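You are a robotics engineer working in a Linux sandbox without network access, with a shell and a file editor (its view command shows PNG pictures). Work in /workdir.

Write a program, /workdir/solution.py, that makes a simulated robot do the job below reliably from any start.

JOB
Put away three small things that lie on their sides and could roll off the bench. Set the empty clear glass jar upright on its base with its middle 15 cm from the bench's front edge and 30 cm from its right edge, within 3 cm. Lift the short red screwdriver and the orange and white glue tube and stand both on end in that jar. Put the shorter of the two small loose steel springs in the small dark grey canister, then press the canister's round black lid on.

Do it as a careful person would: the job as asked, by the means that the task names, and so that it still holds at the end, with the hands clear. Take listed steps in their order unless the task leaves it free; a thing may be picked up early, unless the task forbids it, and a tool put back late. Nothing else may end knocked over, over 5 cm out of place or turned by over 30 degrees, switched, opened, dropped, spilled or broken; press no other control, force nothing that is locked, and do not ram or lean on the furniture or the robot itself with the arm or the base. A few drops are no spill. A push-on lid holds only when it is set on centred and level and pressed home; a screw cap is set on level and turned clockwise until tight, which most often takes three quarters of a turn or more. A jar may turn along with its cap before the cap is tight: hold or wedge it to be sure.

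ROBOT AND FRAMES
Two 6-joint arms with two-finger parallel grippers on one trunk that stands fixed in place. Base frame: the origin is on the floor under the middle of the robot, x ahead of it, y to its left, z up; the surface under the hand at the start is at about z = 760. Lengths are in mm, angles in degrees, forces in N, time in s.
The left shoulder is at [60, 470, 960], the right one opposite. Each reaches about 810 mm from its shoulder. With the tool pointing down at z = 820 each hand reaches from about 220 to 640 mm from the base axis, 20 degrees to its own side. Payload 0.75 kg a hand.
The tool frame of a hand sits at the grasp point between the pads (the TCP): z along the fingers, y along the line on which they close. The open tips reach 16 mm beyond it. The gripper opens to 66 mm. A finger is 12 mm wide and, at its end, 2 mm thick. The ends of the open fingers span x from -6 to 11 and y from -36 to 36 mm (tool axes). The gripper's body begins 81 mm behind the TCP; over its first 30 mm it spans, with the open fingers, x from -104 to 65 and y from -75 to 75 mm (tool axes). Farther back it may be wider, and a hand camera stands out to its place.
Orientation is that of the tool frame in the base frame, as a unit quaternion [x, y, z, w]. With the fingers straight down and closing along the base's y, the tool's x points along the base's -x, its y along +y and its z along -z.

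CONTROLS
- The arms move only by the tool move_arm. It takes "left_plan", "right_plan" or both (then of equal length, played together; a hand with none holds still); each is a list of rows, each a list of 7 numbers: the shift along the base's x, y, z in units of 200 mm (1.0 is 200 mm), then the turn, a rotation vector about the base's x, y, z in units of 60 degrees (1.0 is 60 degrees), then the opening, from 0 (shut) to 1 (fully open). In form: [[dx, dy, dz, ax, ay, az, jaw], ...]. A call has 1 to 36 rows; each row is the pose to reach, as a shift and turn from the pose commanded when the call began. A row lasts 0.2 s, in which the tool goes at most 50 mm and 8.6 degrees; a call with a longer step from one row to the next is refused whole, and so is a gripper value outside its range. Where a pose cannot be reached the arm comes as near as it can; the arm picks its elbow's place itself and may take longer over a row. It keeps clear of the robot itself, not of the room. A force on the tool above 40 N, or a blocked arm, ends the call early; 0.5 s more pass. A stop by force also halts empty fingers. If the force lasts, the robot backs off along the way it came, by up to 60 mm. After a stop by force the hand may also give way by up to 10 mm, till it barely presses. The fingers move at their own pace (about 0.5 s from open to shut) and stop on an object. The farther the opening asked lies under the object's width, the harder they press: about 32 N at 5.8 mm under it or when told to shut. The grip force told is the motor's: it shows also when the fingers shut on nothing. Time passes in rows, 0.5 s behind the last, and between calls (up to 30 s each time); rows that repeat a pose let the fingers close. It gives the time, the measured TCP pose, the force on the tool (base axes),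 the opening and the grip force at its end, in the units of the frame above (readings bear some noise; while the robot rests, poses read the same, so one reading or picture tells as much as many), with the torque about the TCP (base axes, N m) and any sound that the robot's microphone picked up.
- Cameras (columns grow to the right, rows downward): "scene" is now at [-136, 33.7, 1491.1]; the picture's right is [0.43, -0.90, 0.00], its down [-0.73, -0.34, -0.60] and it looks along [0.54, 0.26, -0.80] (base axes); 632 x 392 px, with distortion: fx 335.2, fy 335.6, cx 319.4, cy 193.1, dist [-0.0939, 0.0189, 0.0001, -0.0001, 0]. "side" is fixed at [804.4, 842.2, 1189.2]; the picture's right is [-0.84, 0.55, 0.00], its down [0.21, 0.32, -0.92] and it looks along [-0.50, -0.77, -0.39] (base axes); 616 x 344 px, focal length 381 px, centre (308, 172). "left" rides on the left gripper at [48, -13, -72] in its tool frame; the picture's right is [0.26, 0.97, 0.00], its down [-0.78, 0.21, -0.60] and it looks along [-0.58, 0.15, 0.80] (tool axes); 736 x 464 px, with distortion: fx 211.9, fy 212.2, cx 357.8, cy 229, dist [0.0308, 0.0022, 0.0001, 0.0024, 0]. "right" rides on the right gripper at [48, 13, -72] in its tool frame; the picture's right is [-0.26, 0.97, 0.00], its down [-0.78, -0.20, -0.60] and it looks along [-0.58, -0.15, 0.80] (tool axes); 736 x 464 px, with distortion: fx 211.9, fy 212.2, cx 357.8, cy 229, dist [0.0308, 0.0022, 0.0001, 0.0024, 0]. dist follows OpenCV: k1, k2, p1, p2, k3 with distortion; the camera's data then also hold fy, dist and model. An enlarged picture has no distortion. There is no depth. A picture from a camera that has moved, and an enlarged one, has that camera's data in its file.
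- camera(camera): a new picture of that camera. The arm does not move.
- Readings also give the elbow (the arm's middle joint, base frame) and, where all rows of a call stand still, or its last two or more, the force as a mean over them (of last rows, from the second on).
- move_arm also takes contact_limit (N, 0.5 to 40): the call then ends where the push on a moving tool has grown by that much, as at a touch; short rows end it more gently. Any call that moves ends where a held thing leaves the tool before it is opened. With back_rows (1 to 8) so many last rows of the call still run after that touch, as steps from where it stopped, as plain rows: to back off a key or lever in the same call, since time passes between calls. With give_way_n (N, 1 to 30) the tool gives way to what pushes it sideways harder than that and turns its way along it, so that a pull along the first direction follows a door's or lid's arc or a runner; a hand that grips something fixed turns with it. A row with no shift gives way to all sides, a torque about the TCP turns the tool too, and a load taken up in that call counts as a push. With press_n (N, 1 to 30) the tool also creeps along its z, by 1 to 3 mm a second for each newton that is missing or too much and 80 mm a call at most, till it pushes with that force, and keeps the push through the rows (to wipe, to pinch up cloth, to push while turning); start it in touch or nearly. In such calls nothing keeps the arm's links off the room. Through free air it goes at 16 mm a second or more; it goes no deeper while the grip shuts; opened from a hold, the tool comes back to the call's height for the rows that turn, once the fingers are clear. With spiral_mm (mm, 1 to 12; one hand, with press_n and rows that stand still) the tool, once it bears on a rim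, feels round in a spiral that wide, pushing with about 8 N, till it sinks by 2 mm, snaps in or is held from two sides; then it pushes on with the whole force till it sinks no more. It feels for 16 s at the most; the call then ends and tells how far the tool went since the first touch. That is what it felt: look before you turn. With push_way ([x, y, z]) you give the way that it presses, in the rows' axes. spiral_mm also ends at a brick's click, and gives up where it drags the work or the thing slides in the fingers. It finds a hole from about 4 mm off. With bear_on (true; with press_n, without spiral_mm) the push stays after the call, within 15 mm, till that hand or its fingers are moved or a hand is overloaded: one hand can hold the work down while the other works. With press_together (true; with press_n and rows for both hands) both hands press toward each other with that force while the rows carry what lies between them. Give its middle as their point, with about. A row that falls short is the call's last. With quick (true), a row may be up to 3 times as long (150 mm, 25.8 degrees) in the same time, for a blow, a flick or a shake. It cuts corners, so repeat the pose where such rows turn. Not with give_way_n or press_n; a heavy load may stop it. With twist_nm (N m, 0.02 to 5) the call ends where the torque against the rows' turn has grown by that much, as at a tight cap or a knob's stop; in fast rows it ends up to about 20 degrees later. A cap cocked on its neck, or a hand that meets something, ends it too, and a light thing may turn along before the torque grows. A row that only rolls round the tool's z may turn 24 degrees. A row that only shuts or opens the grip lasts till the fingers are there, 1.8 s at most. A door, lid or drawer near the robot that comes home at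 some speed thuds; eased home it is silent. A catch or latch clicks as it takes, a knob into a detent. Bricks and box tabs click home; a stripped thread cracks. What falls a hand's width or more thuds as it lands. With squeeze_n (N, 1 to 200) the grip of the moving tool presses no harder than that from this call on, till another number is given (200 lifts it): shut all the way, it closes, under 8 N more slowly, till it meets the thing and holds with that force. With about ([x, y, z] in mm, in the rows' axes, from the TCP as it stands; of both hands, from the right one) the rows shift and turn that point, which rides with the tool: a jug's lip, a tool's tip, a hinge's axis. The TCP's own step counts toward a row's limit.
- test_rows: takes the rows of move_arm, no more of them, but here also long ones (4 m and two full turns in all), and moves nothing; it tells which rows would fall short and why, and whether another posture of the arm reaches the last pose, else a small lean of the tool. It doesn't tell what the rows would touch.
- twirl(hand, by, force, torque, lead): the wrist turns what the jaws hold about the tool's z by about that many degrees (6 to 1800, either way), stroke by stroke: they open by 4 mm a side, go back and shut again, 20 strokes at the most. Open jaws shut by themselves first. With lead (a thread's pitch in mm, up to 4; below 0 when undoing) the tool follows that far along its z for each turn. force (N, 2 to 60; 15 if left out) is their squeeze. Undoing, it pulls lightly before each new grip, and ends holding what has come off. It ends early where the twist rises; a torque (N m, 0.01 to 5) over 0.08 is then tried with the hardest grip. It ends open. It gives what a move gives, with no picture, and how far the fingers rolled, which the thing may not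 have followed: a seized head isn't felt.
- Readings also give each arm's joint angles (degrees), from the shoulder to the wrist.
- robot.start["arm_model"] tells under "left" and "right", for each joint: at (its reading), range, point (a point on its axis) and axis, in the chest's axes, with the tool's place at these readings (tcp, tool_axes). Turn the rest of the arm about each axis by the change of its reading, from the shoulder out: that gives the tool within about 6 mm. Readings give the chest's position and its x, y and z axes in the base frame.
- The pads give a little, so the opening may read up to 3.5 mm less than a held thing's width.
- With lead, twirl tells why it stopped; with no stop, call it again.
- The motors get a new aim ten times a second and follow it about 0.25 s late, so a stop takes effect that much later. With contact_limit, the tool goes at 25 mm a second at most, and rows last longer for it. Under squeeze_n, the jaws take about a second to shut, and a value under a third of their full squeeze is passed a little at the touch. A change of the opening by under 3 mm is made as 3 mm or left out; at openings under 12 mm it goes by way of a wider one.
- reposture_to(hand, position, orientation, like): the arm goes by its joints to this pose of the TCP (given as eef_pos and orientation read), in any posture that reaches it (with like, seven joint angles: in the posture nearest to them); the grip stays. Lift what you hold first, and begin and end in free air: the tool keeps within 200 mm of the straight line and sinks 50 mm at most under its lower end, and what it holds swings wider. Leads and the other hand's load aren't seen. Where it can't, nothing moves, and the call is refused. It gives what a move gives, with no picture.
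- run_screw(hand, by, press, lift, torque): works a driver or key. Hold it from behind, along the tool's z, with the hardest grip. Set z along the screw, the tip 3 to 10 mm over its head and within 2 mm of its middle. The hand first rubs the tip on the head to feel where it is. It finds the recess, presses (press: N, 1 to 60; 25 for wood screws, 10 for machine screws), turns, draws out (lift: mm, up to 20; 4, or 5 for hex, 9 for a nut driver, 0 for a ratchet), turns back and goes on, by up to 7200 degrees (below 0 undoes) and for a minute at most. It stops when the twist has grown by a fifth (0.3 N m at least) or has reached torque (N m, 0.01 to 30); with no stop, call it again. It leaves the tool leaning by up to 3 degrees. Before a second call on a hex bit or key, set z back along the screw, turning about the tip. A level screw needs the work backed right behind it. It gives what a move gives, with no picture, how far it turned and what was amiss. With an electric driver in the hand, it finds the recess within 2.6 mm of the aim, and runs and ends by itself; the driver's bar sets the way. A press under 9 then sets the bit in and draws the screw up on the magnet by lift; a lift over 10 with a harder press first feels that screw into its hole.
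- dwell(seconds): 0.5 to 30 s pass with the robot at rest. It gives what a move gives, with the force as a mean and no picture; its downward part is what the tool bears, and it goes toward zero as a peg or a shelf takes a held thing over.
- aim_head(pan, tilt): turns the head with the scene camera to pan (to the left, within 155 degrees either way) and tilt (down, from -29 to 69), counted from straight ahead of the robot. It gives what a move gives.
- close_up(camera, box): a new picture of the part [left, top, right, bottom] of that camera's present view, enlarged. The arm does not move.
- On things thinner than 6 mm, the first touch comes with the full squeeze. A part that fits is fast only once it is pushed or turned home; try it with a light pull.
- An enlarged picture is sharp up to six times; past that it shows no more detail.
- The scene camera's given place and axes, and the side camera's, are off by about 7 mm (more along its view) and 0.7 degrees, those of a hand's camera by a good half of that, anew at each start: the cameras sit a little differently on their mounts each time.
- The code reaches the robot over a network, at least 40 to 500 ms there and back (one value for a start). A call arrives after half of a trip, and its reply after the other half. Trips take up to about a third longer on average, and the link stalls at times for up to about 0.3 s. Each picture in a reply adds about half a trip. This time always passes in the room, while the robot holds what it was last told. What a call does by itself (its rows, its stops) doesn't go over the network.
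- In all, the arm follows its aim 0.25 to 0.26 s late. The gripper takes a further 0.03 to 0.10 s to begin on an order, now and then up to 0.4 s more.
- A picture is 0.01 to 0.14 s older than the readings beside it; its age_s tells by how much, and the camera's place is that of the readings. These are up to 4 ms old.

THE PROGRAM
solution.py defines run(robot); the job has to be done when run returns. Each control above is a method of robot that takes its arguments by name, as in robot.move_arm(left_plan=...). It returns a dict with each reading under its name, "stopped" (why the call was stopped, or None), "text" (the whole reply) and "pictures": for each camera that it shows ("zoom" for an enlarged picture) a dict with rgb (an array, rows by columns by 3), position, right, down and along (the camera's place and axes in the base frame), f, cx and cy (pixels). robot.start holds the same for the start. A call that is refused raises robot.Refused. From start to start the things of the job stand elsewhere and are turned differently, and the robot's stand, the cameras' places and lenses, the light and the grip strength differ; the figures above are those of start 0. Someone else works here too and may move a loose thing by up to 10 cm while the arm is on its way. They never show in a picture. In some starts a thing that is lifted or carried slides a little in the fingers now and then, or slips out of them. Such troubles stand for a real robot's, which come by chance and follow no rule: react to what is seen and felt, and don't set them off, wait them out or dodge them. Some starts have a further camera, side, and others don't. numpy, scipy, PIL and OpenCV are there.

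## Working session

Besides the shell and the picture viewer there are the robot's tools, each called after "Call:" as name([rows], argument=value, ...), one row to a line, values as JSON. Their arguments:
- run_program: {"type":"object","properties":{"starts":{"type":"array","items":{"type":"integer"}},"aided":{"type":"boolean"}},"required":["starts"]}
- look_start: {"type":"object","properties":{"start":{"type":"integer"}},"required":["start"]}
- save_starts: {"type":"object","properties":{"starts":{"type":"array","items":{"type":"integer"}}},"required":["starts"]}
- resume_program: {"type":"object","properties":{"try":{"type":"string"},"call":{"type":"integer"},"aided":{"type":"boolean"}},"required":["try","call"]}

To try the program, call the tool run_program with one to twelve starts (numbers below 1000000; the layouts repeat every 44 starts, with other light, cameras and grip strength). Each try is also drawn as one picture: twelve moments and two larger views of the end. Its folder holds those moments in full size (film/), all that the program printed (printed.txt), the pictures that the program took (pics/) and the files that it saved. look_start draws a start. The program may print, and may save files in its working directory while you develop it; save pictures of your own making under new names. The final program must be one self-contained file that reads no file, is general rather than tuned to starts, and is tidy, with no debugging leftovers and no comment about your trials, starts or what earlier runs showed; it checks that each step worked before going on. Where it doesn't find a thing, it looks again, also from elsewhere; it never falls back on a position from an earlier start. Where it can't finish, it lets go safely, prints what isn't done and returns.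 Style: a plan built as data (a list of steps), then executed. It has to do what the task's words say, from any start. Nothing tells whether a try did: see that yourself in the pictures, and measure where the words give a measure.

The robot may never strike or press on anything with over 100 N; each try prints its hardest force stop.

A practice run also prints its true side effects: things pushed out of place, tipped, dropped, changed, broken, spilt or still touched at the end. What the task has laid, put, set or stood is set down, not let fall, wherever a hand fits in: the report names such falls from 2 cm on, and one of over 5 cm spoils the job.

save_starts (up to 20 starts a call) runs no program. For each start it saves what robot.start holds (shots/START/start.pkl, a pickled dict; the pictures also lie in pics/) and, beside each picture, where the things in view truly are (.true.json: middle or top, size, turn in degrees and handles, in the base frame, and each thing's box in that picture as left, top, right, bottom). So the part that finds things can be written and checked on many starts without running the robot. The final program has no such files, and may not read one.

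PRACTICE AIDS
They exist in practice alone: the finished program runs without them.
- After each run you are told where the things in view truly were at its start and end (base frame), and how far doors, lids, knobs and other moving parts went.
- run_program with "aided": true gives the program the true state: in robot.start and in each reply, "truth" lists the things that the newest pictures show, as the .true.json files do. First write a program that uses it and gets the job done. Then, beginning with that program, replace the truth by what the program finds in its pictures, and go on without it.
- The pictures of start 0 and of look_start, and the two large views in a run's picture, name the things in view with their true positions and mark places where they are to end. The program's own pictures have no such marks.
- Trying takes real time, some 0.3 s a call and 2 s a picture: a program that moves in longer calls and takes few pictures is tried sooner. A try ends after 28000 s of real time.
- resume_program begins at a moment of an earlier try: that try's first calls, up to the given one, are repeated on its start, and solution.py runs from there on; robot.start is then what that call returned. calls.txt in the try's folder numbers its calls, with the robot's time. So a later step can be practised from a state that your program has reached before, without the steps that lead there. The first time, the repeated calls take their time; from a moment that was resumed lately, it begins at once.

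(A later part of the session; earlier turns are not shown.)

```bash
cd /workdir; cat > tab.py <<'E'
import json,glob,pickle
import numpy as np
def truth(s):
    T={}
    for c in ['scene','right','left','side']:
        try: j=json.load(open(f'shots/{s}/pics/000_{c}.true.json'))
        except: continue
        for t in j['things']:
            k=t['name']
            if k=='insulating tape': k+=str(int(t['size'][0]))
            T.setdefault(k,t)
    return T
if __name__=='__main__':
    names=set()
    for s in range(48):
        T=truth(s); names|=set(T)
    print(names)
    for n in sorted(names):
        print('==',n)
        for s in range(48):
            T=truth(s)
            if n in T:
                t=T[n]
                if n in ('glass jar','short screwdriver','glue tube','short spring','long spring','canister','canister lid','workbench end') or s<5:
                    print(s,t.get('centre',t.get('top')),t.get('size'),t.get('yaw'),t.get('tilt'))
E
python3 tab.py
```

```text
{'short spring', 'long spring', 'slip-joint pliers handle', 'flux jar', 'glue tube', 'handle rest', 'drilling block', 'tape scrap', 'insulating tape46', 'soldering iron', 'long-nose pliers handle', 'bag of cable', 'workbench end', 'short screwdriver', 'slip-joint pliers', 'lid', 'canister', 'glass jar', 'canister lid', 'cloth tape', 'iron stand', 'insulating tape57'}
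== bag of cable
== canister
0 [239.0, -21.0, 784.0] [31.0, 31.0, 49.0] 135.0 0
1 [305.0, -37.0, 784.0] [31.0, 31.0, 49.0] -97.0 0
2 [295.0, -74.0, 784.0] [31.0, 31.0, 49.0] 33.0 0
3 [277.0, 23.0, 784.0] [31.0, 31.0, 49.0] 60.0 0
4 [412.0, -55.0, 784.0] [31.0, 31.0, 49.0] 88.0 0
5 [286.0, -27.0, 784.0] [31.0, 31.0, 49.0] -87.0 0
6 [305.0, 45.0, 784.0] [31.0, 31.0, 49.0] 119.0 0
7 [294.0, 136.0, 784.0] [31.0, 31.0, 49.0] 121.0 0
8 [249.0, 29.0, 784.0] [31.0, 31.0, 49.0] -115.0 0
9 [294.0, -38.0, 784.0] [31.0, 31.0, 49.0] -160.0 0
10 [358.0, 35.0, 784.0] [31.0, 31.0, 49.0] 70.0 0
11 [231.0, 145.0, 784.0] [31.0, 31.0, 49.0] -39.0 0
12 [293.0, -30.0, 784.0] [31.0, 31.0, 49.0] 121.0 0
13 [292.0, 20.0, 784.0] [31.0, 31.0, 49.0] 7.0 0
14 [270.0, 16.0, 784.0] [31.0, 31.0, 49.0] 117.0 0
15 [237.0, 26.0, 784.0] [31.0, 31.0, 49.0] 63.0 0
16 [305.0, 24.0, 784.0] [31.0, 31.0, 49.0] 47.0 0
17 [339.0, 30.0, 784.0] [31.0, 31.0, 49.0] -154.0 0
18 [251.0, -77.0, 784.0] [31.0, 31.0, 49.0] 69.0 0
19 [325.0, -3.0, 784.0] [31.0, 31.0, 49.0] 171.0 0
20 [285.0, 20.0, 784.0] [31.0, 31.0, 49.0] 88.0 0
21 [264.0, -25.0, 784.0] [31.0, 31.0, 49.0] -123.0 0
22 [303.0, -20.0, 784.0] [31.0, 31.0, 49.0] -27.0 0
23 [265.0, 70.0, 784.0] [31.0, 31.0, 49.0] -42.0 0
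24 [350.0, 121.0, 784.0] [31.0, 31.0, 49.0] -13.0 0
25 [327.0, -5.0, 784.0] [31.0, 31.0, 49.0] 117.0 0
26 [278.0, 7.0, 784.0] [31.0, 31.0, 49.0] -105.0 0
27 [243.0, 42.0, 784.0] [31.0, 31.0, 49.0] 140.0 0
28 [256.0, -77.0, 784.0] [31.0, 31.0, 49.0] 76.0 0
29 [282.0, 14.0, 784.0] [31.0, 31.0, 49.0] -25.0 0
30 [249.0, 11.0, 784.0] [31.0, 31.0, 49.0] -139.0 0
31 [231.0, 55.0, 784.0] [31.0, 31.0, 49.0] 91.0 0
32 [260.0, 32.0, 784.0] [31.0, 31.0, 49.0] 53.0 0
33 [246.0, -9.0, 784.0] [31.0, 31.0, 49.0] 87.0 0
34 [335.0, -51.0, 784.0] [31.0, 31.0, 49.0] -54.0 0
35 [265.0, 50.0, 784.0] [31.0, 31.0, 49.0] 92.0 0
36 [375.0, -86.0, 784.0] [31.0, 31.0, 49.0] -145.0 0
37 [263.0, -38.0, 784.0] [31.0, 31.0, 49.0] 28.0 0
38 [255.0, 61.0, 784.0] [31.0, 31.0, 49.0] 146.0 0
39 [284.0, 24.0, 784.0] [31.0, 31.0, 49.0] -9.0 0
40 [323.0, 36.0, 784.0] [31.0, 31.0, 49.0] 87.0 0
41 [242.0, 32.0, 784.0] [31.0, 31.0, 49.0] 103.0 0
42 [249.0, -61.0, 784.0] [31.0, 31.0, 49.0] 165.0 0
43 [289.0, 101.0, 784.0] [31.0, 31.0, 49.0] 75.0 0
44 [239.0, -21.0, 784.0] [31.0, 31.0, 49.0] 135.0 0
45 [305.0, -37.0, 784.0] [31.0, 31.0, 49.0] -97.0 0
46 [295.0, -74.0, 784.0] [31.0, 31.0, 49.0] 33.0 0
47 [277.0, 23.0, 784.0] [31.0, 31.0, 49.0] 60.0 0
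== canister lid
0 [320.0, -110.0, 763.0] [36.0, 35.0, 7.0] -90.0 0
1 [320.0, -110.0, 763.0] [36.0, 35.0, 7.0] -90.0 0
2 [370.0, -110.0, 763.0] [36.0, 35.0, 7.0] -90.0 0
3 [320.0, -110.0, 763.0] [36.0, 35.0, 7.0] -90.0 0
4 [370.0, -110.0, 763.0] [36.0, 35.0, 7.0] -90.0 0
5 [320.0, -110.0, 763.0] [36.0, 35.0, 7.0] -90.0 0
6 [320.0, -60.0, 763.0] [36.0, 35.0, 7.0] -90.0 0
8 [320.0, -110.0, 763.0] [36.0, 35.0, 7.0] -90.0 0
9 [320.0, -110.0, 763.0] [36.0, 35.0, 7.0] -90.0 0
10 [320.0, -110.0, 763.0] [36.0, 35.0, 7.0] -90.0 0
11 [320.0, -60.0, 763.0] [36.0, 35.0, 7.0] -90.0 0
12 [320.0, -110.0, 763.0] [36.0, 35.0, 7.0] -90.0 0
13 [320.0, -110.0, 763.0] [36.0, 35.0, 7.0] -90.0 0
14 [320.0, -110.0, 763.0] [36.0, 35.0, 7.0] -90.0 0
15 [320.0, -110.0, 763.0] [36.0, 35.0, 7.0] -90.0 0
16 [320.0, -60.0, 763.0] [36.0, 35.0, 7.0] -90.0 0
17 [320.0, -110.0, 763.0] [36.0, 35.0, 7.0] -90.0 0
18 [320.0, -110.0, 763.0] [36.0, 35.0, 7.0] -90.0 0
19 [320.0, -110.0, 763.0] [36.0, 35.0, 7.0] -90.0 0
20 [370.0, -110.0, 763.0] [36.0, 35.0, 7.0] -90.0 0
21 [320.0, -110.0, 763.0] [36.0, 35.0, 7.0] -90.0 0
22 [320.0, -110.0, 763.0] [36.0, 35.0, 7.0] -90.0 0
23 [320.0, -60.0, 763.0] [36.0, 35.0, 7.0] -90.0 0
24 [370.0, -110.0, 763.0] [36.0, 35.0, 7.0] -90.0 0
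25 [320.0, -110.0, 763.0] [36.0, 35.0, 7.0] -90.0 0
26 [320.0, -110.0, 763.0] [36.0, 35.0, 7.0] -90.0 0
27 [320.0, -110.0, 763.0] [36.0, 35.0, 7.0] -90.0 0
28 [320.0, -110.0, 763.0] [36.0, 35.0, 7.0] -90.0 0
29 [320.0, -160.0, 763.0] [36.0, 35.0, 7.0] -90.0 0
30 [320.0, -60.0, 763.0] [36.0, 35.0, 7.0] -90.0 0
31 [320.0, -110.0, 763.0] [36.0, 35.0, 7.0] -90.0 0
32 [320.0, -110.0, 763.0] [36.0, 35.0, 7.0] -90.0 0
33 [320.0, -110.0, 763.0] [36.0, 35.0, 7.0] -90.0 0
34 [320.0, -110.0, 763.0] [36.0, 35.0, 7.0] -90.0 0
35 [320.0, -110.0, 763.0] [36.0, 35.0, 7.0] -90.0 0
36 [320.0, -60.0, 763.0] [36.0, 35.0, 7.0] -90.0 0
37 [320.0, -110.0, 763.0] [36.0, 35.0, 7.0] -90.0 0
38 [320.0, -60.0, 763.0] [36.0, 35.0, 7.0] -90.0 0
39 [320.0, -110.0, 763.0] [36.0, 35.0, 7.0] -90.0 0
40 [320.0, -110.0, 763.0] [36.0, 35.0, 7.0] -90.0 0
41 [320.0, -60.0, 763.0] [36.0, 35.0, 7.0] -90.0 0
42 [320.0, -110.0, 763.0] [36.0, 35.0, 7.0] -90.0 0
43 [320.0, -60.0, 763.0] [36.0, 35.0, 7.0] -90.0 0
44 [320.0, -110.0, 763.0] [36.0, 35.0, 7.0] -90.0 0
45 [320.0, -110.0, 763.0] [36.0, 35.0, 7.0] -90.0 0
46 [370.0, -110.0, 763.0] [36.0, 35.0, 7.0] -90.0 0
47 [320.0, -110.0, 763.0] [36.0, 35.0, 7.0] -90.0 0
== cloth tape
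0 [479.0, 146.0, 784.0] [98.0, 98.0, 48.0] -90.0 0
1 [479.0, 146.0, 784.0] [98.0, 98.0, 48.0] -90.0 0
2 [529.0, 146.0, 784.0] [98.0, 98.0, 48.0] -90.0 0
3 [479.0, 146.0, 784.0] [98.0, 98.0, 48.0] -90.0 0
4 [529.0, 146.0, 784.0] [98.0, 98.0, 48.0] -90.0 0
== drilling block
2 [616.0, 31.0, 802.0] [76.0, 44.0, 85.0] -152.0 0
3 [566.0, 31.0, 802.0] [76.0, 44.0, 85.0] -152.0 0
== flux jar
0 [542.0, -59.0, 794.0] [48.0, 48.0, 68.0] -155.0 0
2 [592.0, -59.0, 794.0] [48.0, 48.0, 68.0] -155.0 0
3 [542.0, -59.0, 794.0] [48.0, 48.0, 68.0] -155.0 0
== glass jar
0 [390.0, -63.0, 792.0] [62.0, 62.0, 65.0] 9.0 0
1 [432.0, -60.0, 792.0] [62.0, 62.0, 65.0] 173.0 0
2 [463.0, -67.0, 792.0] [62.0, 62.0, 65.0] -66.0 0
3 [424.0, -38.0, 792.0] [62.0, 62.0, 65.0] 104.0 0
4 [497.0, -36.0, 792.0] [62.0, 62.0, 65.0] 7.0 0
5 [378.0, -81.0, 792.0] [62.0, 62.0, 65.0] 99.0 0
6 [396.0, -4.0, 792.0] [62.0, 62.0, 65.0] 177.0 0
7 [441.0, -4.0, 792.0] [62.0, 62.0, 65.0] 172.0 0
8 [414.0, -28.0, 792.0] [62.0, 62.0, 65.0] 110.0 0
9 [394.0, -52.0, 792.0] [62.0, 62.0, 65.0] -173.0 0
10 [463.0, -57.0, 792.0] [62.0, 62.0, 65.0] -93.0 0
11 [390.0, 21.0, 792.0] [62.0, 62.0, 65.0] -27.0 0
12 [444.0, -79.0, 792.0] [62.0, 62.0, 65.0] 133.0 0
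13 [382.0, -69.0, 792.0] [62.0, 62.0, 65.0] 15.0 0
14 [446.0, -28.0, 792.0] [62.0, 62.0, 65.0] -91.0 0
15 [448.0, -32.0, 792.0] [62.0, 62.0, 65.0] 57.0 0
16 [414.0, 10.0, 792.0] [62.0, 62.0, 65.0] 65.0 0
17 [454.0, -46.0, 792.0] [62.0, 62.0, 65.0] -20.0 0
18 [454.0, -67.0, 792.0] [62.0, 62.0, 65.0] -75.0 0
19 [407.0, -74.0, 792.0] [62.0, 62.0, 65.0] -34.0 0
20 [468.0, -69.0, 792.0] [62.0, 62.0, 65.0] 32.0 0
21 [403.0, -60.0, 792.0] [62.0, 62.0, 65.0] 18.0 0
22 [412.0, -54.0, 792.0] [62.0, 62.0, 65.0] 11.0 0
23 [447.0, -11.0, 792.0] [62.0, 62.0, 65.0] -77.0 0
24 [490.0, -50.0, 792.0] [62.0, 62.0, 65.0] -90.0 0
25 [410.0, -83.0, 792.0] [62.0, 62.0, 65.0] -59.0 0
26 [453.0, -60.0, 792.0] [62.0, 62.0, 65.0] -148.0 0
27 [429.0, -75.0, 792.0] [62.0, 62.0, 65.0] 38.0 0
28 [388.0, -41.0, 792.0] [62.0, 62.0, 65.0] -53.0 0
29 [454.0, -93.0, 792.0] [62.0, 62.0, 65.0] -89.0 0
30 [409.0, 3.0, 792.0] [62.0, 62.0, 65.0] -86.0 0
31 [398.0, -83.0, 792.0] [62.0, 62.0, 65.0] -51.0 0
32 [373.0, -91.0, 792.0] [62.0, 62.0, 65.0] -99.0 0
33 [390.0, -56.0, 792.0] [62.0, 62.0, 65.0] -20.0 0
34 [428.0, -90.0, 792.0] [62.0, 62.0, 65.0] 168.0 0
35 [462.0, -59.0, 792.0] [62.0, 62.0, 65.0] -85.0 0
36 [414.0, 19.0, 792.0] [62.0, 62.0, 65.0] 111.0 0
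37 [418.0, -79.0, 792.0] [62.0, 62.0, 65.0] 149.0 0
38 [407.0, -28.0, 792.0] [62.0, 62.0, 65.0] 66.0 0
39 [431.0, -30.0, 792.0] [62.0, 62.0, 65.0] -144.0 0
40 [459.0, -55.0, 792.0] [62.0, 62.0, 65.0] 177.0 0
41 [435.0, 9.0, 792.0] [62.0, 62.0, 65.0] 59.0 0
42 [428.0, -38.0, 792.0] [62.0, 62.0, 65.0] -163.0 0
43 [462.0, 5.0, 792.0] [62.0, 62.0, 65.0] -95.0 0
44 [390.0, -63.0, 792.0] [62.0, 62.0, 65.0] 9.0 0
45 [432.0, -60.0, 792.0] [62.0, 62.0, 65.0] 173.0 0
46 [463.0, -67.0, 792.0] [62.0, 62.0, 65.0] -66.0 0
47 [424.0, -38.0, 792.0] [62.0, 62.0, 65.0] 104.0 0
== glue tube
0 [585.0, 439.0, 767.0] [15.0, 15.0, 52.0] 23.0 90
1 [585.0, 439.0, 767.0] [15.0, 15.0, 52.0] 23.0 90
2 [635.0, 439.0, 767.0] [15.0, 15.0, 52.0] 23.0 90
3 [585.0, 439.0, 767.0] [15.0, 15.0, 52.0] 23.0 90
4 [635.0, 439.0, 767.0] [15.0, 15.0, 52.0] 23.0 90
5 [585.0, 439.0, 767.0] [15.0, 15.0, 52.0] 23.0 90
6 [585.0, 489.0, 767.0] [15.0, 15.0, 52.0] 23.0 90
7 [585.0, 489.0, 767.0] [15.0, 15.0, 52.0] 23.0 90
8 [585.0, 439.0, 767.0] [15.0, 15.0, 52.0] 23.0 90
9 [585.0, 439.0, 767.0] [15.0, 15.0, 52.0] 23.0 90
10 [585.0, 439.0, 767.0] [15.0, 15.0, 52.0] 23.0 90
11 [585.0, 489.0, 767.0] [15.0, 15.0, 52.0] 23.0 90
12 [585.0, 439.0, 767.0] [15.0, 15.0, 52.0] 23.0 90
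13 [585.0, 439.0, 767.0] [15.0, 15.0, 52.0] 23.0 90
14 [585.0, 439.0, 767.0] [15.0, 15.0, 52.0] 23.0 90
15 [585.0, 439.0, 767.0] [15.0, 15.0, 52.0] 23.0 90
16 [585.0, 489.0, 767.0] [15.0, 15.0, 52.0] 23.0 90
17 [585.0, 439.0, 767.0] [15.0, 15.0, 52.0] 23.0 90
18 [585.0, 439.0, 767.0] [15.0, 15.0, 52.0] 23.0 90
19 [585.0, 439.0, 767.0] [15.0, 15.0, 52.0] 23.0 90
20 [635.0, 439.0, 767.0] [15.0, 15.0, 52.0] 23.0 90
21 [585.0, 439.0, 767.0] [15.0, 15.0, 52.0] 23.0 90
22 [585.0, 439.0, 767.0] [15.0, 15.0, 52.0] 23.0 90
23 [585.0, 489.0, 767.0] [15.0, 15.0, 52.0] 23.0 90
24 [635.0, 439.0, 767.0] [15.0, 15.0, 52.0] 23.0 90
25 [585.0, 439.0, 767.0] [15.0, 15.0, 52.0] 23.0 90
26 [585.0, 439.0, 767.0] [15.0, 15.0, 52.0] 23.0 90
27 [585.0, 439.0, 767.0] [15.0, 15.0, 52.0] 23.0 90
28 [585.0, 439.0, 767.0] [15.0, 15.0, 52.0] 23.0 90
29 [585.0, 389.0, 767.0] [15.0, 15.0, 52.0] 23.0 90
30 [585.0, 489.0, 767.0] [15.0, 15.0, 52.0] 23.0 90
31 [585.0, 439.0, 767.0] [15.0, 15.0, 52.0] 23.0 90
32 [585.0, 439.0, 767.0] [15.0, 15.0, 52.0] 23.0 90
33 [585.0, 439.0, 767.0] [15.0, 15.0, 52.0] 23.0 90
34 [585.0, 439.0, 767.0] [15.0, 15.0, 52.0] 23.0 90
35 [585.0, 439.0, 767.0] [15.0, 15.0, 52.0] 23.0 90
36 [585.0, 489.0, 767.0] [15.0, 15.0, 52.0] 23.0 90
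37 [585.0, 439.0, 767.0] [15.0, 15.0, 52.0] 23.0 90
38 [585.0, 489.0, 767.0] [15.0, 15.0, 52.0] 23.0 90
39 [585.0, 439.0, 767.0] [15.0, 15.0, 52.0] 23.0 90
40 [585.0, 439.0, 767.0] [15.0, 15.0, 52.0] 23.0 90
41 [585.0, 489.0, 767.0] [15.0, 15.0, 52.0] 23.0 90
42 [585.0, 439.0, 767.0] [15.0, 15.0, 52.0] 23.0 90
43 [585.0, 489.0, 767.0] [15.0, 15.0, 52.0] 23.0 90
44 [585.0, 439.0, 767.0] [15.0, 15.0, 52.0] 23.0 90
45 [585.0, 439.0, 767.0] [15.0, 15.0, 52.0] 23.0 90
46 [635.0, 439.0, 767.0] [15.0, 15.0, 52.0] 23.0 90
47 [585.0, 439.0, 767.0] [15.0, 15.0, 52.0] 23.0 90
== handle rest
0 [289.0, 230.0, 808.0] [94.0, 48.0, 96.0] -152.0 0
1 [289.0, 230.0, 808.0] [94.0, 48.0, 96.0] -152.0 0
2 [339.0, 230.0, 808.0] [94.0, 48.0, 96.0] -152.0 0
3 [289.0, 230.0, 808.0] [94.0, 48.0, 96.0] -152.0 0
4 [339.0, 230.0, 808.0] [94.0, 48.0, 96.0] -152.0 0
== insulating tape46
0 [393.0, 408.0, 786.0] [46.0, 46.0, 19.0] -90.0 0
1 [393.0, 408.0, 786.0] [46.0, 46.0, 19.0] -90.0 0
2 [443.0, 408.0, 786.0] [46.0, 46.0, 19.0] -90.0 0
3 [393.0, 408.0, 786.0] [46.0, 46.0, 19.0] -90.0 0
4 [443.0, 408.0, 786.0] [46.0, 46.0, 19.0] -90.0 0
== insulating tape57
0 [402.0, 395.0, 768.0] [57.0, 57.0, 16.0] -90.0 0
1 [402.0, 395.0, 768.0] [57.0, 57.0, 16.0] -90.0 0
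4 [452.0, 395.0, 768.0] [57.0, 57.0, 16.0] -90.0 0
== iron stand
== lid
0 [542.0, -59.0, 824.0] [40.0, 40.0, 15.0] -155.0 0
2 [592.0, -59.0, 824.0] [40.0, 40.0, 15.0] -155.0 0
3 [542.0, -59.0, 824.0] [40.0, 40.0, 15.0] -155.0 0
== long spring
1 [506.0, 217.0, 764.0] [9.0, 9.0, 42.0] -55.0 90
4 [556.0, 217.0, 764.0] [9.0, 9.0, 42.0] -55.0 90
10 [506.0, 217.0, 764.0] [9.0, 9.0, 42.0] -55.0 90
21 [506.0, 217.0, 764.0] [9.0, 9.0, 42.0] -55.0 90
25 [506.0, 217.0, 764.0] [9.0, 9.0, 42.0] -55.0 90
27 [506.0, 217.0, 764.0] [9.0, 9.0, 42.0] -55.0 90
30 [506.0, 267.0, 764.0] [9.0, 9.0, 42.0] -55.0 90
33 [506.0, 217.0, 764.0] [9.0, 9.0, 42.0] -55.0 90
34 [506.0, 217.0, 764.0] [9.0, 9.0, 42.0] -55.0 90
45 [506.0, 217.0, 764.0] [9.0, 9.0, 42.0] -55.0 90
== long-nose pliers handle
== short screwdriver
0 [582.0, 403.0, 770.0] [27.0, 27.0, 94.0] -99.0 83
1 [582.0, 403.0, 770.0] [27.0, 27.0, 94.0] -99.0 83
2 [632.0, 403.0, 770.0] [27.0, 27.0, 94.0] -99.0 83
3 [582.0, 403.0, 770.0] [27.0, 27.0, 94.0] -99.0 83
4 [632.0, 403.0, 770.0] [27.0, 27.0, 94.0] -99.0 83
5 [582.0, 403.0, 770.0] [27.0, 27.0, 94.0] -99.0 83
6 [582.0, 453.0, 770.0] [27.0, 27.0, 94.0] -99.0 83
7 [582.0, 453.0, 770.0] [27.0, 27.0, 94.0] -99.0 83
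8 [582.0, 403.0, 770.0] [27.0, 27.0, 94.0] -99.0 83
9 [582.0, 403.0, 770.0] [27.0, 27.0, 94.0] -99.0 83
10 [582.0, 403.0, 770.0] [27.0, 27.0, 94.0] -99.0 83
11 [582.0, 453.0, 770.0] [27.0, 27.0, 94.0] -99.0 83
12 [582.0, 403.0, 770.0] [27.0, 27.0, 94.0] -99.0 83
13 [582.0, 403.0, 770.0] [27.0, 27.0, 94.0] -99.0 83
14 [582.0, 403.0, 770.0] [27.0, 27.0, 94.0] -99.0 83
15 [582.0, 403.0, 770.0] [27.0, 27.0, 94.0] -99.0 83
16 [582.0, 453.0, 770.0] [27.0, 27.0, 94.0] -99.0 83
17 [582.0, 403.0, 770.0] [27.0, 27.0, 94.0] -99.0 83
18 [582.0, 403.0, 770.0] [27.0, 27.0, 94.0] -99.0 83
19 [582.0, 403.0, 770.0] [27.0, 27.0, 94.0] -99.0 83
20 [632.0, 403.0, 770.0] [27.0, 27.0, 94.0] -99.0 83
21 [582.0, 403.0, 770.0] [27.0, 27.0, 94.0] -99.0 83
22 [582.0, 403.0, 770.0] [27.0, 27.0, 94.0] -99.0 83
23 [582.0, 453.0, 770.0] [27.0, 27.0, 94.0] -99.0 83
24 [632.0, 403.0, 770.0] [27.0, 27.0, 94.0] -99.0 83
25 [582.0, 403.0, 770.0] [27.0, 27.0, 94.0] -99.0 83
26 [582.0, 403.0, 770.0] [27.0, 27.0, 94.0] -99.0 83
27 [582.0, 403.0, 770.0] [27.0, 27.0, 94.0] -99.0 83
28 [582.0, 403.0, 770.0] [27.0, 27.0, 94.0] -99.0 83
29 [582.0, 353.0, 770.0] [27.0, 27.0, 94.0] -99.0 83
30 [582.0, 453.0, 770.0] [27.0, 27.0, 94.0] -99.0 83
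31 [582.0, 403.0, 770.0] [27.0, 27.0, 94.0] -99.0 83
32 [582.0, 403.0, 770.0] [27.0, 27.0, 94.0] -99.0 83
33 [582.0, 403.0, 770.0] [27.0, 27.0, 94.0] -99.0 83
34 [582.0, 403.0, 770.0] [27.0, 27.0, 94.0] -99.0 83
35 [582.0, 403.0, 770.0] [27.0, 27.0, 94.0] -99.0 83
36 [582.0, 453.0, 770.0] [27.0, 27.0, 94.0] -99.0 83
37 [582.0, 403.0, 770.0] [27.0, 27.0, 94.0] -99.0 83
38 [582.0, 453.0, 770.0] [27.0, 27.0, 94.0] -99.0 83
39 [582.0, 403.0, 770.0] [27.0, 27.0, 94.0] -99.0 83
40 [582.0, 403.0, 770.0] [27.0, 27.0, 94.0] -99.0 83
41 [582.0, 453.0, 770.0] [27.0, 27.0, 94.0] -99.0 83
42 [582.0, 403.0, 770.0] [27.0, 27.0, 94.0] -99.0 83
43 [582.0, 453.0, 770.0] [27.0, 27.0, 94.0] -99.0 83
44 [582.0, 403.0, 770.0] [27.0, 27.0, 94.0] -99.0 83
45 [582.0, 403.0, 770.0] [27.0, 27.0, 94.0] -99.0 83
46 [632.0, 403.0, 770.0] [27.0, 27.0, 94.0] -99.0 83
47 [582.0, 403.0, 770.0] [27.0, 27.0, 94.0] -99.0 83
== short spring
0 [586.0, 304.0, 764.0] [9.0, 9.0, 26.0] -69.0 90
1 [586.0, 305.0, 764.0] [9.0, 9.0, 26.0] -69.0 90
2 [636.0, 304.0, 764.0] [9.0, 9.0, 26.0] -69.0 90
3 [586.0, 304.0, 764.0] [9.0, 9.0, 26.0] -69.0 90
4 [636.0, 304.0, 764.0] [9.0, 9.0, 26.0] -69.0 90
5 [586.0, 305.0, 764.0] [9.0, 9.0, 26.0] -69.0 90
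6 [586.0, 354.0, 764.0] [9.0, 9.0, 26.0] -69.0 90
7 [586.0, 354.0, 764.0] [9.0, 9.0, 26.0] -69.0 90
8 [586.0, 305.0, 764.0] [9.0, 9.0, 26.0] -69.0 90
9 [586.0, 305.0, 764.0] [9.0, 9.0, 26.0] -69.0 90
10 [586.0, 305.0, 764.0] [9.0, 9.0, 26.0] -69.0 90
11 [586.0, 354.0, 764.0] [9.0, 9.0, 26.0] -69.0 90
12 [586.0, 304.0, 764.0] [9.0, 9.0, 26.0] -69.0 90
13 [586.0, 305.0, 764.0] [9.0, 9.0, 26.0] -69.0 90
14 [586.0, 304.0, 764.0] [9.0, 9.0, 26.0] -69.0 90
15 [586.0, 304.0, 764.0] [9.0, 9.0, 26.0] -69.0 90
16 [586.0, 354.0, 764.0] [9.0, 9.0, 26.0] -69.0 90
17 [586.0, 304.0, 764.0] [9.0, 9.0, 26.0] -69.0 90
18 [586.0, 304.0, 764.0] [9.0, 9.0, 26.0] -69.0 90
19 [586.0, 305.0, 764.0] [9.0, 9.0, 26.0] -69.0 90
20 [636.0, 305.0, 764.0] [9.0, 9.0, 26.0] -69.0 90
21 [586.0, 304.0, 764.0] [9.0, 9.0, 26.0] -69.0 90
22 [586.0, 304.0, 764.0] [9.0, 9.0, 26.0] -69.0 90
23 [586.0, 354.0, 764.0] [9.0, 9.0, 26.0] -69.0 90
24 [636.0, 304.0, 764.0] [9.0, 9.0, 26.0] -69.0 90
25 [586.0, 304.0, 764.0] [9.0, 9.0, 26.0] -69.0 90
26 [586.0, 305.0, 764.0] [9.0, 9.0, 26.0] -69.0 90
27 [586.0, 305.0, 764.0] [9.0, 9.0, 26.0] -69.0 90
28 [586.0, 304.0, 764.0] [9.0, 9.0, 26.0] -69.0 90
29 [586.0, 254.0, 764.0] [9.0, 9.0, 26.0] -69.0 90
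30 [586.0, 354.0, 764.0] [9.0, 9.0, 26.0] -69.0 90
31 [586.0, 305.0, 764.0] [9.0, 9.0, 26.0] -69.0 90
32 [586.0, 304.0, 764.0] [9.0, 9.0, 26.0] -69.0 90
33 [586.0, 304.0, 764.0] [9.0, 9.0, 26.0] -69.0 90
34 [586.0, 305.0, 764.0] [9.0, 9.0, 26.0] -69.0 90
35 [586.0, 304.0, 764.0] [9.0, 9.0, 26.0] -69.0 90
36 [586.0, 354.0, 764.0] [9.0, 9.0, 26.0] -69.0 90
37 [586.0, 305.0, 764.0] [9.0, 9.0, 26.0] -69.0 90
38 [586.0, 355.0, 764.0] [9.0, 9.0, 26.0] -69.0 90
39 [586.0, 305.0, 764.0] [9.0, 9.0, 26.0] -69.0 90
40 [586.0, 304.0, 764.0] [9.0, 9.0, 26.0] -69.0 90
41 [586.0, 354.0, 764.0] [9.0, 9.0, 26.0] -69.0 90
42 [586.0, 304.0, 764.0] [9.0, 9.0, 26.0] -69.0 90
43 [586.0, 354.0, 764.0] [9.0, 9.0, 26.0] -69.0 90
44 [586.0, 304.0, 764.0] [9.0, 9.0, 26.0] -69.0 90
45 [586.0, 304.0, 764.0] [9.0, 9.0, 26.0] -69.0 90
46 [636.0, 304.0, 764.0] [9.0, 9.0, 26.0] -69.0 90
47 [586.0, 305.0, 764.0] [9.0, 9.0, 26.0] -69.0 90
== slip-joint pliers
0 [405.0, 272.0, 768.0] [205.0, 36.0, 16.0] -155.0 0
1 [405.0, 272.0, 768.0] [205.0, 36.0, 16.0] -155.0 0
2 [455.0, 272.0, 768.0] [205.0, 36.0, 16.0] -155.0 0
3 [405.0, 272.0, 768.0] [205.0, 36.0, 16.0] -155.0 0
4 [455.0, 272.0, 768.0] [205.0, 36.0, 16.0] -155.0 0
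== slip-joint pliers handle
0 [395.0, 246.0, 768.0] None None None
1 [395.0, 246.0, 768.0] None None None
2 [445.0, 246.0, 768.0] None None None
3 [395.0, 246.0, 768.0] None None None
4 [445.0, 246.0, 768.0] None None None
== soldering iron
0 [409.0, 295.0, 837.0] [218.0, 25.0, 25.0] 28.0 8
1 [409.0, 295.0, 837.0] [218.0, 25.0, 25.0] 28.0 8
2 [459.0, 295.0, 837.0] [218.0, 25.0, 25.0] 28.0 8
3 [409.0, 295.0, 837.0] [218.0, 25.0, 25.0] 28.0 8
4 [459.0, 295.0, 837.0] [218.0, 25.0, 25.0] 28.0 8
== tape scrap
1 [447.0, 382.0, 766.0] [21.0, 21.0, 12.0] -90.0 0
4 [497.0, 382.0, 766.0] [21.0, 21.0, 12.0] -90.0 0
== workbench end
0 [300.0, 0.0, 760.0] [340.0, 150.0] -90.0 None
1 [300.0, 0.0, 760.0] [340.0, 150.0] -90.0 None
2 [350.0, 0.0, 760.0] [340.0, 150.0] -90.0 None
3 [300.0, 0.0, 760.0] [340.0, 150.0] -90.0 None
4 [350.0, 0.0, 760.0] [340.0, 150.0] -90.0 None
5 [300.0, 0.0, 760.0] [340.0, 150.0] -90.0 None
6 [300.0, 50.0, 760.0] [340.0, 150.0] -90.0 None
7 [300.0, 50.0, 760.0] [340.0, 150.0] -90.0 None
8 [300.0, 0.0, 760.0] [340.0, 150.0] -90.0 None
9 [300.0, 0.0, 760.0] [340.0, 150.0] -90.0 None
10 [300.0, 0.0, 760.0] [340.0, 150.0] -90.0 None
11 [300.0, 50.0, 760.0] [340.0, 150.0] -90.0 None
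12 [300.0, 0.0, 760.0] [340.0, 150.0] -90.0 None
13 [300.0, 0.0, 760.0] [340.0, 150.0] -90.0 None
14 [300.0, 0.0, 760.0] [340.0, 150.0] -90.0 None
15 [300.0, 0.0, 760.0] [340.0, 150.0] -90.0 None
16 [300.0, 50.0, 760.0] [340.0, 150.0] -90.0 None
17 [300.0, 0.0, 760.0] [340.0, 150.0] -90.0 None
18 [300.0, 0.0, 760.0] [340.0, 150.0] -90.0 None
19 [300.0, 0.0, 760.0] [340.0, 150.0] -90.0 None
20 [350.0, 0.0, 760.0] [340.0, 150.0] -90.0 None
21 [300.0, 0.0, 760.0] [340.0, 150.0] -90.0 None
22 [300.0, 0.0, 760.0] [340.0, 150.0] -90.0 None
23 [300.0, 50.0, 760.0] [340.0, 150.0] -90.0 None
24 [350.0, 0.0, 760.0] [340.0, 150.0] -90.0 None
25 [300.0, 0.0, 760.0] [340.0, 150.0] -90.0 None
26 [300.0, 0.0, 760.0] [340.0, 150.0] -90.0 None
27 [300.0, 0.0, 760.0] [340.0, 150.0] -90.0 None
28 [300.0, 0.0, 760.0] [340.0, 150.0] -90.0 None
29 [300.0, -50.0, 760.0] [340.0, 150.0] -90.0 None
30 [300.0, 50.0, 760.0] [340.0, 150.0] -90.0 None
31 [300.0, 0.0, 760.0] [340.0, 150.0] -90.0 None
32 [300.0, 0.0, 760.0] [340.0, 150.0] -90.0 None
33 [300.0, 0.0, 760.0] [340.0, 150.0] -90.0 None
34 [300.0, 0.0, 760.0] [340.0, 150.0] -90.0 None
35 [300.0, 0.0, 760.0] [340.0, 150.0] -90.0 None
36 [300.0, 50.0, 760.0] [340.0, 150.0] -90.0 None
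37 [300.0, 0.0, 760.0] [340.0, 150.0] -90.0 None
38 [300.0, 50.0, 760.0] [340.0, 150.0] -90.0 None
39 [300.0, 0.0, 760.0] [340.0, 150.0] -90.0 None
40 [300.0, 0.0, 760.0] [340.0, 150.0] -90.0 None
41 [300.0, 50.0, 760.0] [340.0, 150.0] -90.0 None
42 [300.0, 0.0, 760.0] [340.0, 150.0] -90.0 None
43 [300.0, 50.0, 760.0] [340.0, 150.0] -90.0 None
44 [300.0, 0.0, 760.0] [340.0, 150.0] -90.0 None
45 [300.0, 0.0, 760.0] [340.0, 150.0] -90.0 None
46 [350.0, 0.0, 760.0] [340.0, 150.0] -90.0 None
47 [300.0, 0.0, 760.0] [340.0, 150.0] -90.0 None
```

```bash
cd /workdir; mkdir -p v; python3 -c "
import cv2,numpy as np,pickle
s=pickle.load(open('shots/0/start.pkl','rb'))
for c in ['scene','side']:
    im=s['pictures'][c]['rgb'][...,::-1]
    cv2.imwrite(f'v/{c}0.png',cv2.resize(im,None,fx=2.4,fy=2.4,interpolation=cv2.INTER_CUBIC))
"; python3 -c "
import pickle
for s in range(48):
    d=pickle.load(open(f'/workdir/shots/{s}/start.pkl','rb'))
    p=d['pictures']
    print(s,d['left_eef_pos'],d['right_eef_pos'],d['head pan, tilt'],list(p)[3:],p['scene']['position'],p['scene']['f'],p['left']['f'],p['left']['rgb'].shape[:2],p['scene']['rgb'].shape[:2])
" | head -16
```

```text
0 [358.9, 263.7, 1100.7] [288.6, -21.3, 1035.8] [25.3, 53.4] ['side'] [-136.    33.7 1491.1] 335.2 211.9 (464, 736) (392, 632)
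1 [375.8, 248.4, 1043.9] [281.8, -69.5, 1063.2] [5.7, 47.2] ['side'] [-122.4    8.4 1500. ] 300.6 211.9 (464, 736) (392, 632)
2 [354.3, 222.5, 1079.4] [344.1, -82.7, 1009.3] [-8.5, 50.8] ['side'] [-126.5  -11.9 1494.7] 309.1 211.9 (464, 736) (392, 632)
3 [321.0, 268.8, 1083.0] [353.9, -16.6, 1009.3] [7.8, 55.0] ['side'] [-130.9   10.5 1488.9] 293.3 211.9 (464, 736) (392, 632)
4 [361.9, 209.9, 1011.1] [337.5, -106.3, 1036.1] [13.6, 57.2] ['side'] [-134.8   17.6 1486.1] 327.7 211.9 (464, 736) (392, 632)
5 [402.1, 320.2, 1068.2] [341.4, -93.2, 1010.0] [5.4, 49.2] ['side'] [-124.3    7.8 1496.9] 277.6 211.9 (464, 736) (392, 632)
6 [314.1, 277.0, 1121.5] [289.5, 7.2, 1009.2] [22.5, 48.1] ['side'] [-129.2   32.2 1498.7] 360.5 211.9 (464, 736) (392, 632)
7 [312.0, 354.4, 1111.7] [400.8, -593.0, 997.1] [33.0, 49.9] ['side'] [-137.9   44.9 1496. ] 299.7 211.9 (464, 736) (392, 632)
8 [360.9, 330.7, 1046.5] [286.8, -44.8, 1065.3] [8.6, 48.6] ['side'] [-124.2   12.5 1497.9] 326.0 211.9 (464, 736) (392, 632)
9 [392.4, 317.0, 1051.2] [351.7, -40.8, 1008.5] [-1.1, 62.2] ['side'] [-1.3910e+02 -1.2000e+00  1.4798e+03] 304.4 211.9 (464, 736) (392, 632)
10 [331.0, 255.3, 1046.2] [286.8, -43.0, 1041.3] [2.5, 59.4] ['side'] [-135.6    3.1 1483.2] 328.5 211.9 (464, 736) (392, 632)
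11 [353.7, 342.7, 1049.5] [289.7, 8.3, 1008.2] [19.9, 50.0] ['side'] [-129.7   28.  1495.8] 309.7 211.9 (464, 736) (392, 632)
12 [292.0, 200.7, 1120.3] [285.3, -52.3, 1055.2] [0.8, 55.7] ['side'] [-1.311e+02  1.200e+00  1.488e+03] 320.2 211.9 (464, 736) (392, 632)
13 [381.6, 266.9, 1040.1] [348.1, -65.7, 1009.7] [7.4, 45.8] ['side'] [-121.3   11.1 1502.1] 351.0 211.9 (464, 736) (392, 632)
14 [317.3, 273.0, 1090.7] [284.2, -57.2, 1059.4] [-2.6, 45.4] ['side'] [-120.3   -3.9 1502.7] 275.0 211.9 (464, 736) (392, 632)
15 [324.7, 264.0, 1076.9] [349.6, -57.5, 1009.7] [20.5, 57.6] ['side'] [-137.9   25.9 1485.6] 282.4 211.9 (464, 736) (392, 632)
```

View /workdir/v/scene0.png

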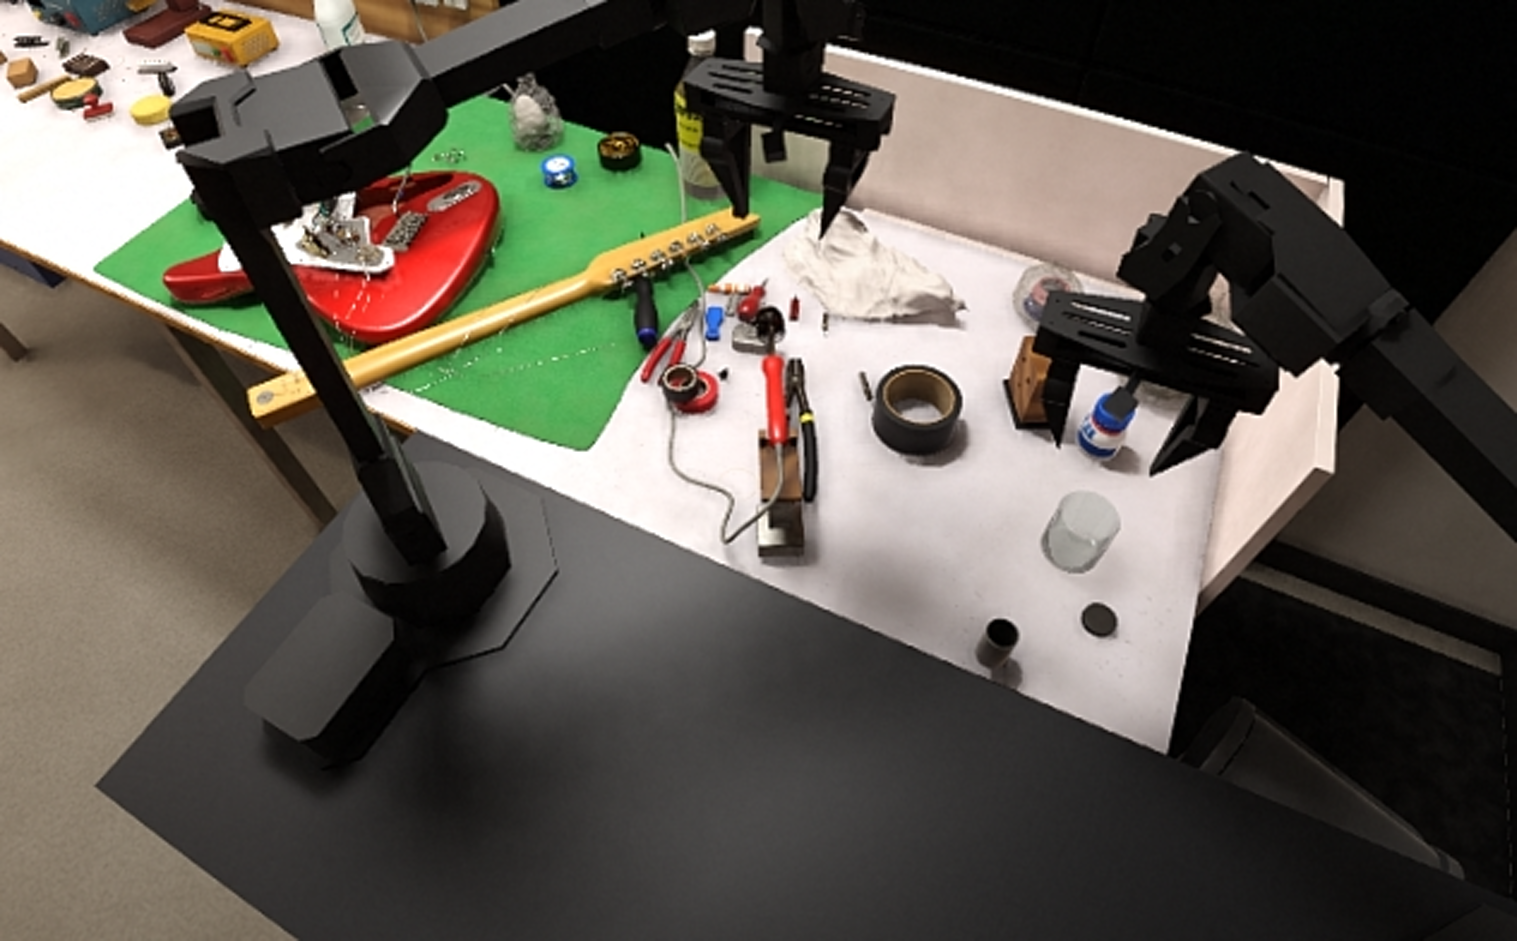

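View /workdir/v/side0.png

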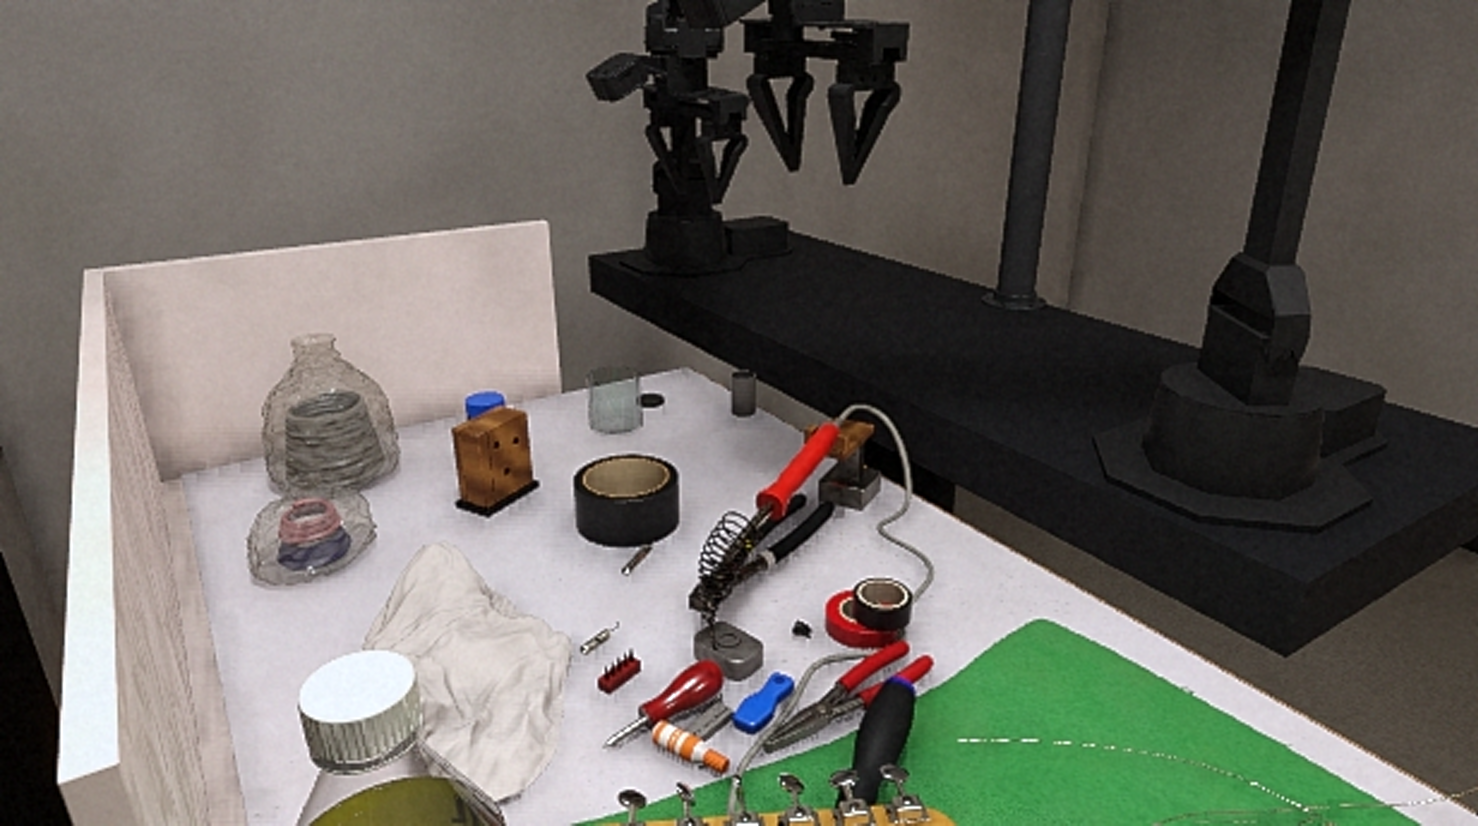

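```bash
cd /workdir; cat > geo.py <<'E'
import numpy as np, cv2, json, pickle
from scipy.spatial.transform import Rotation as Rot
from scipy.optimize import least_squares
def camR(p): 
    M=np.array([p['right'],p['down'],p['along']],float).T
    u,_,vt=np.linalg.svd(M); return u@vt
def proj(p,P,R=None,C=None):
    R=camR(p) if R is None else R; C=np.array(p['position']) if C is None else C
    q=(np.atleast_2d(P)-C)@R
    x=q[:,0]/q[:,2]; y=q[:,1]/q[:,2]
    if 'dist' in p and p['dist'] is not None:
        k1,k2,p1,p2,k3=p['dist']; r2=x*x+y*y; d=1+k1*r2+k2*r2*r2+k3*r2**3
        x,y=x*d+2*p1*x*y+p2*(r2+2*x*x), y*d+p1*(r2+2*y*y)+2*p2*x*y
    return np.c_[p['f']*x+p['cx'],p.get('fy',p['f'])*y+p['cy']]
CYL=['glass jar','canister','canister lid','cloth tape','insulating tape','lid','flux jar']
def cylpts(t):
    a=np.linspace(0,2*np.pi,48,endpoint=False); c=np.array(t['centre']); r=t['size'][0]/2; h=t['size'][2]/2
    return np.array([[c[0]+r*np.cos(x),c[1]+r*np.sin(x),c[2]+s*h] for x in a for s in(-1,1)])
def boxpts(t):
    c=np.array(t['centre']); R=Rot.from_euler('z',t['yaw'],degrees=True).as_matrix(); s=np.array(t['size'])/2
    return np.array([c+R@(s*[i,j,k]) for i in(-1,1) for j in(-1,1) for k in(-1,1)])
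E
python3 -c "
from geo import *
np.set_printoptions(precision=1,suppress=True)
for s in [0,1]:
  d=pickle.load(open(f'shots/{s}/start.pkl','rb'))
  for c in ['scene','right','left']:
    p=d['pictures'][c]; T=json.load(open(f'shots/{s}/pics/000_{c}.true.json'))['things']
    for t in T:
        if t['name'] in CYL[:4] and 'box' in t:
            u=proj(p,cylpts(t)); v=proj(p,boxpts(t))
            print(s,c,t['name'],t['box'],np.r_[u.min(0),u.max(0)],np.r_[v.min(0),v.max(0)])
"
```

```text
0 scene glass jar [433, 205, 467, 239] [429.4 202.9 462.3 238.1] [428.3 200.5 462.7 240.7]
0 scene canister [406, 257, 424, 279] [402.5 256.  420.8 277.6] [400.2 254.2 423.4 279.4]
0 scene canister lid [450, 251, 466, 266] [446.3 249.1 462.  263.9] [444.8 247.1 463.4 266. ]
0 scene cloth tape [363, 152, 401, 190] [359.2 151.5 396.8 189.6] [354.  147.2 401.3 194.4]
0 right glass jar [338, 163, 380, 215] [329.4 167.1 370.2 219.5] [321.9 161.2 376.1 224.5]
0 right canister [354, 41, 383, 78] [335.8  53.8 363.3  89.2] [331.1  46.6 368.6  95.1]
0 right canister lid [310, 132, 333, 156] [299.1 139.7 322.7 164.3] [295.5 137.3 325.8 166.3]
0 right cloth tape [456, 203, 535, 244] [446.7 175.9 521.9 239.2] [446.3 169.5 528.  243.6]
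0 left glass jar [82, 34, 178, 99] [ 56.6  22.6 163.9  91. ] [ 39.9  16.4 171.3  94.6]
0 left canister lid [76, -21, 117, 12] [ 37.2 -56.4  88.9  -3.3] [ 28.2 -63.6  95.    1.9]
0 left cloth tape [251, 140, 312, 200] [244.4 131.8 307.4 193.8] [242.6 124.9 310.4 198.9]
1 scene glass jar [352, 202, 375, 232] [349.5 205.3 372.7 235.4] [348.  203.8 373.7 237. ]
1 scene canister [347, 247, 360, 265] [345.3 248.8 358.2 268.1] [344.4 247.9 358.9 269.1]
1 scene cloth tape [280, 186, 313, 219] [278.2 188.4 310.4 222.1] [275.4 187.3 312.1 223.3]
1 scene canister lid [373, 251, 386, 264] [370.6 253.6 383.9 266.2] [370.6 253.3 384.2 266.6]
1 right glass jar [365, 183, 403, 231] [367.6 179.9 405.1 227.2] [366.  177.9 405.2 228.9]
1 right canister [371, 111, 395, 141] [373.3 110.4 397.2 140.2] [372.5 108.9 397.4 141.6]
1 right canister lid [328, 133, 349, 156] [331.  132.1 352.7 155.9] [328.  129.8 355.1 157.9]
1 left glass jar [-20, 32, 129, 117] [ 29.1  53.1 154.1 123.7] [ 14.1  38.3 157.6 132.7]
1 left cloth tape [223, 129, 301, 202] [238.2 131.2 311.4 202.5] [235.4 123.1 315.  208.2]
```

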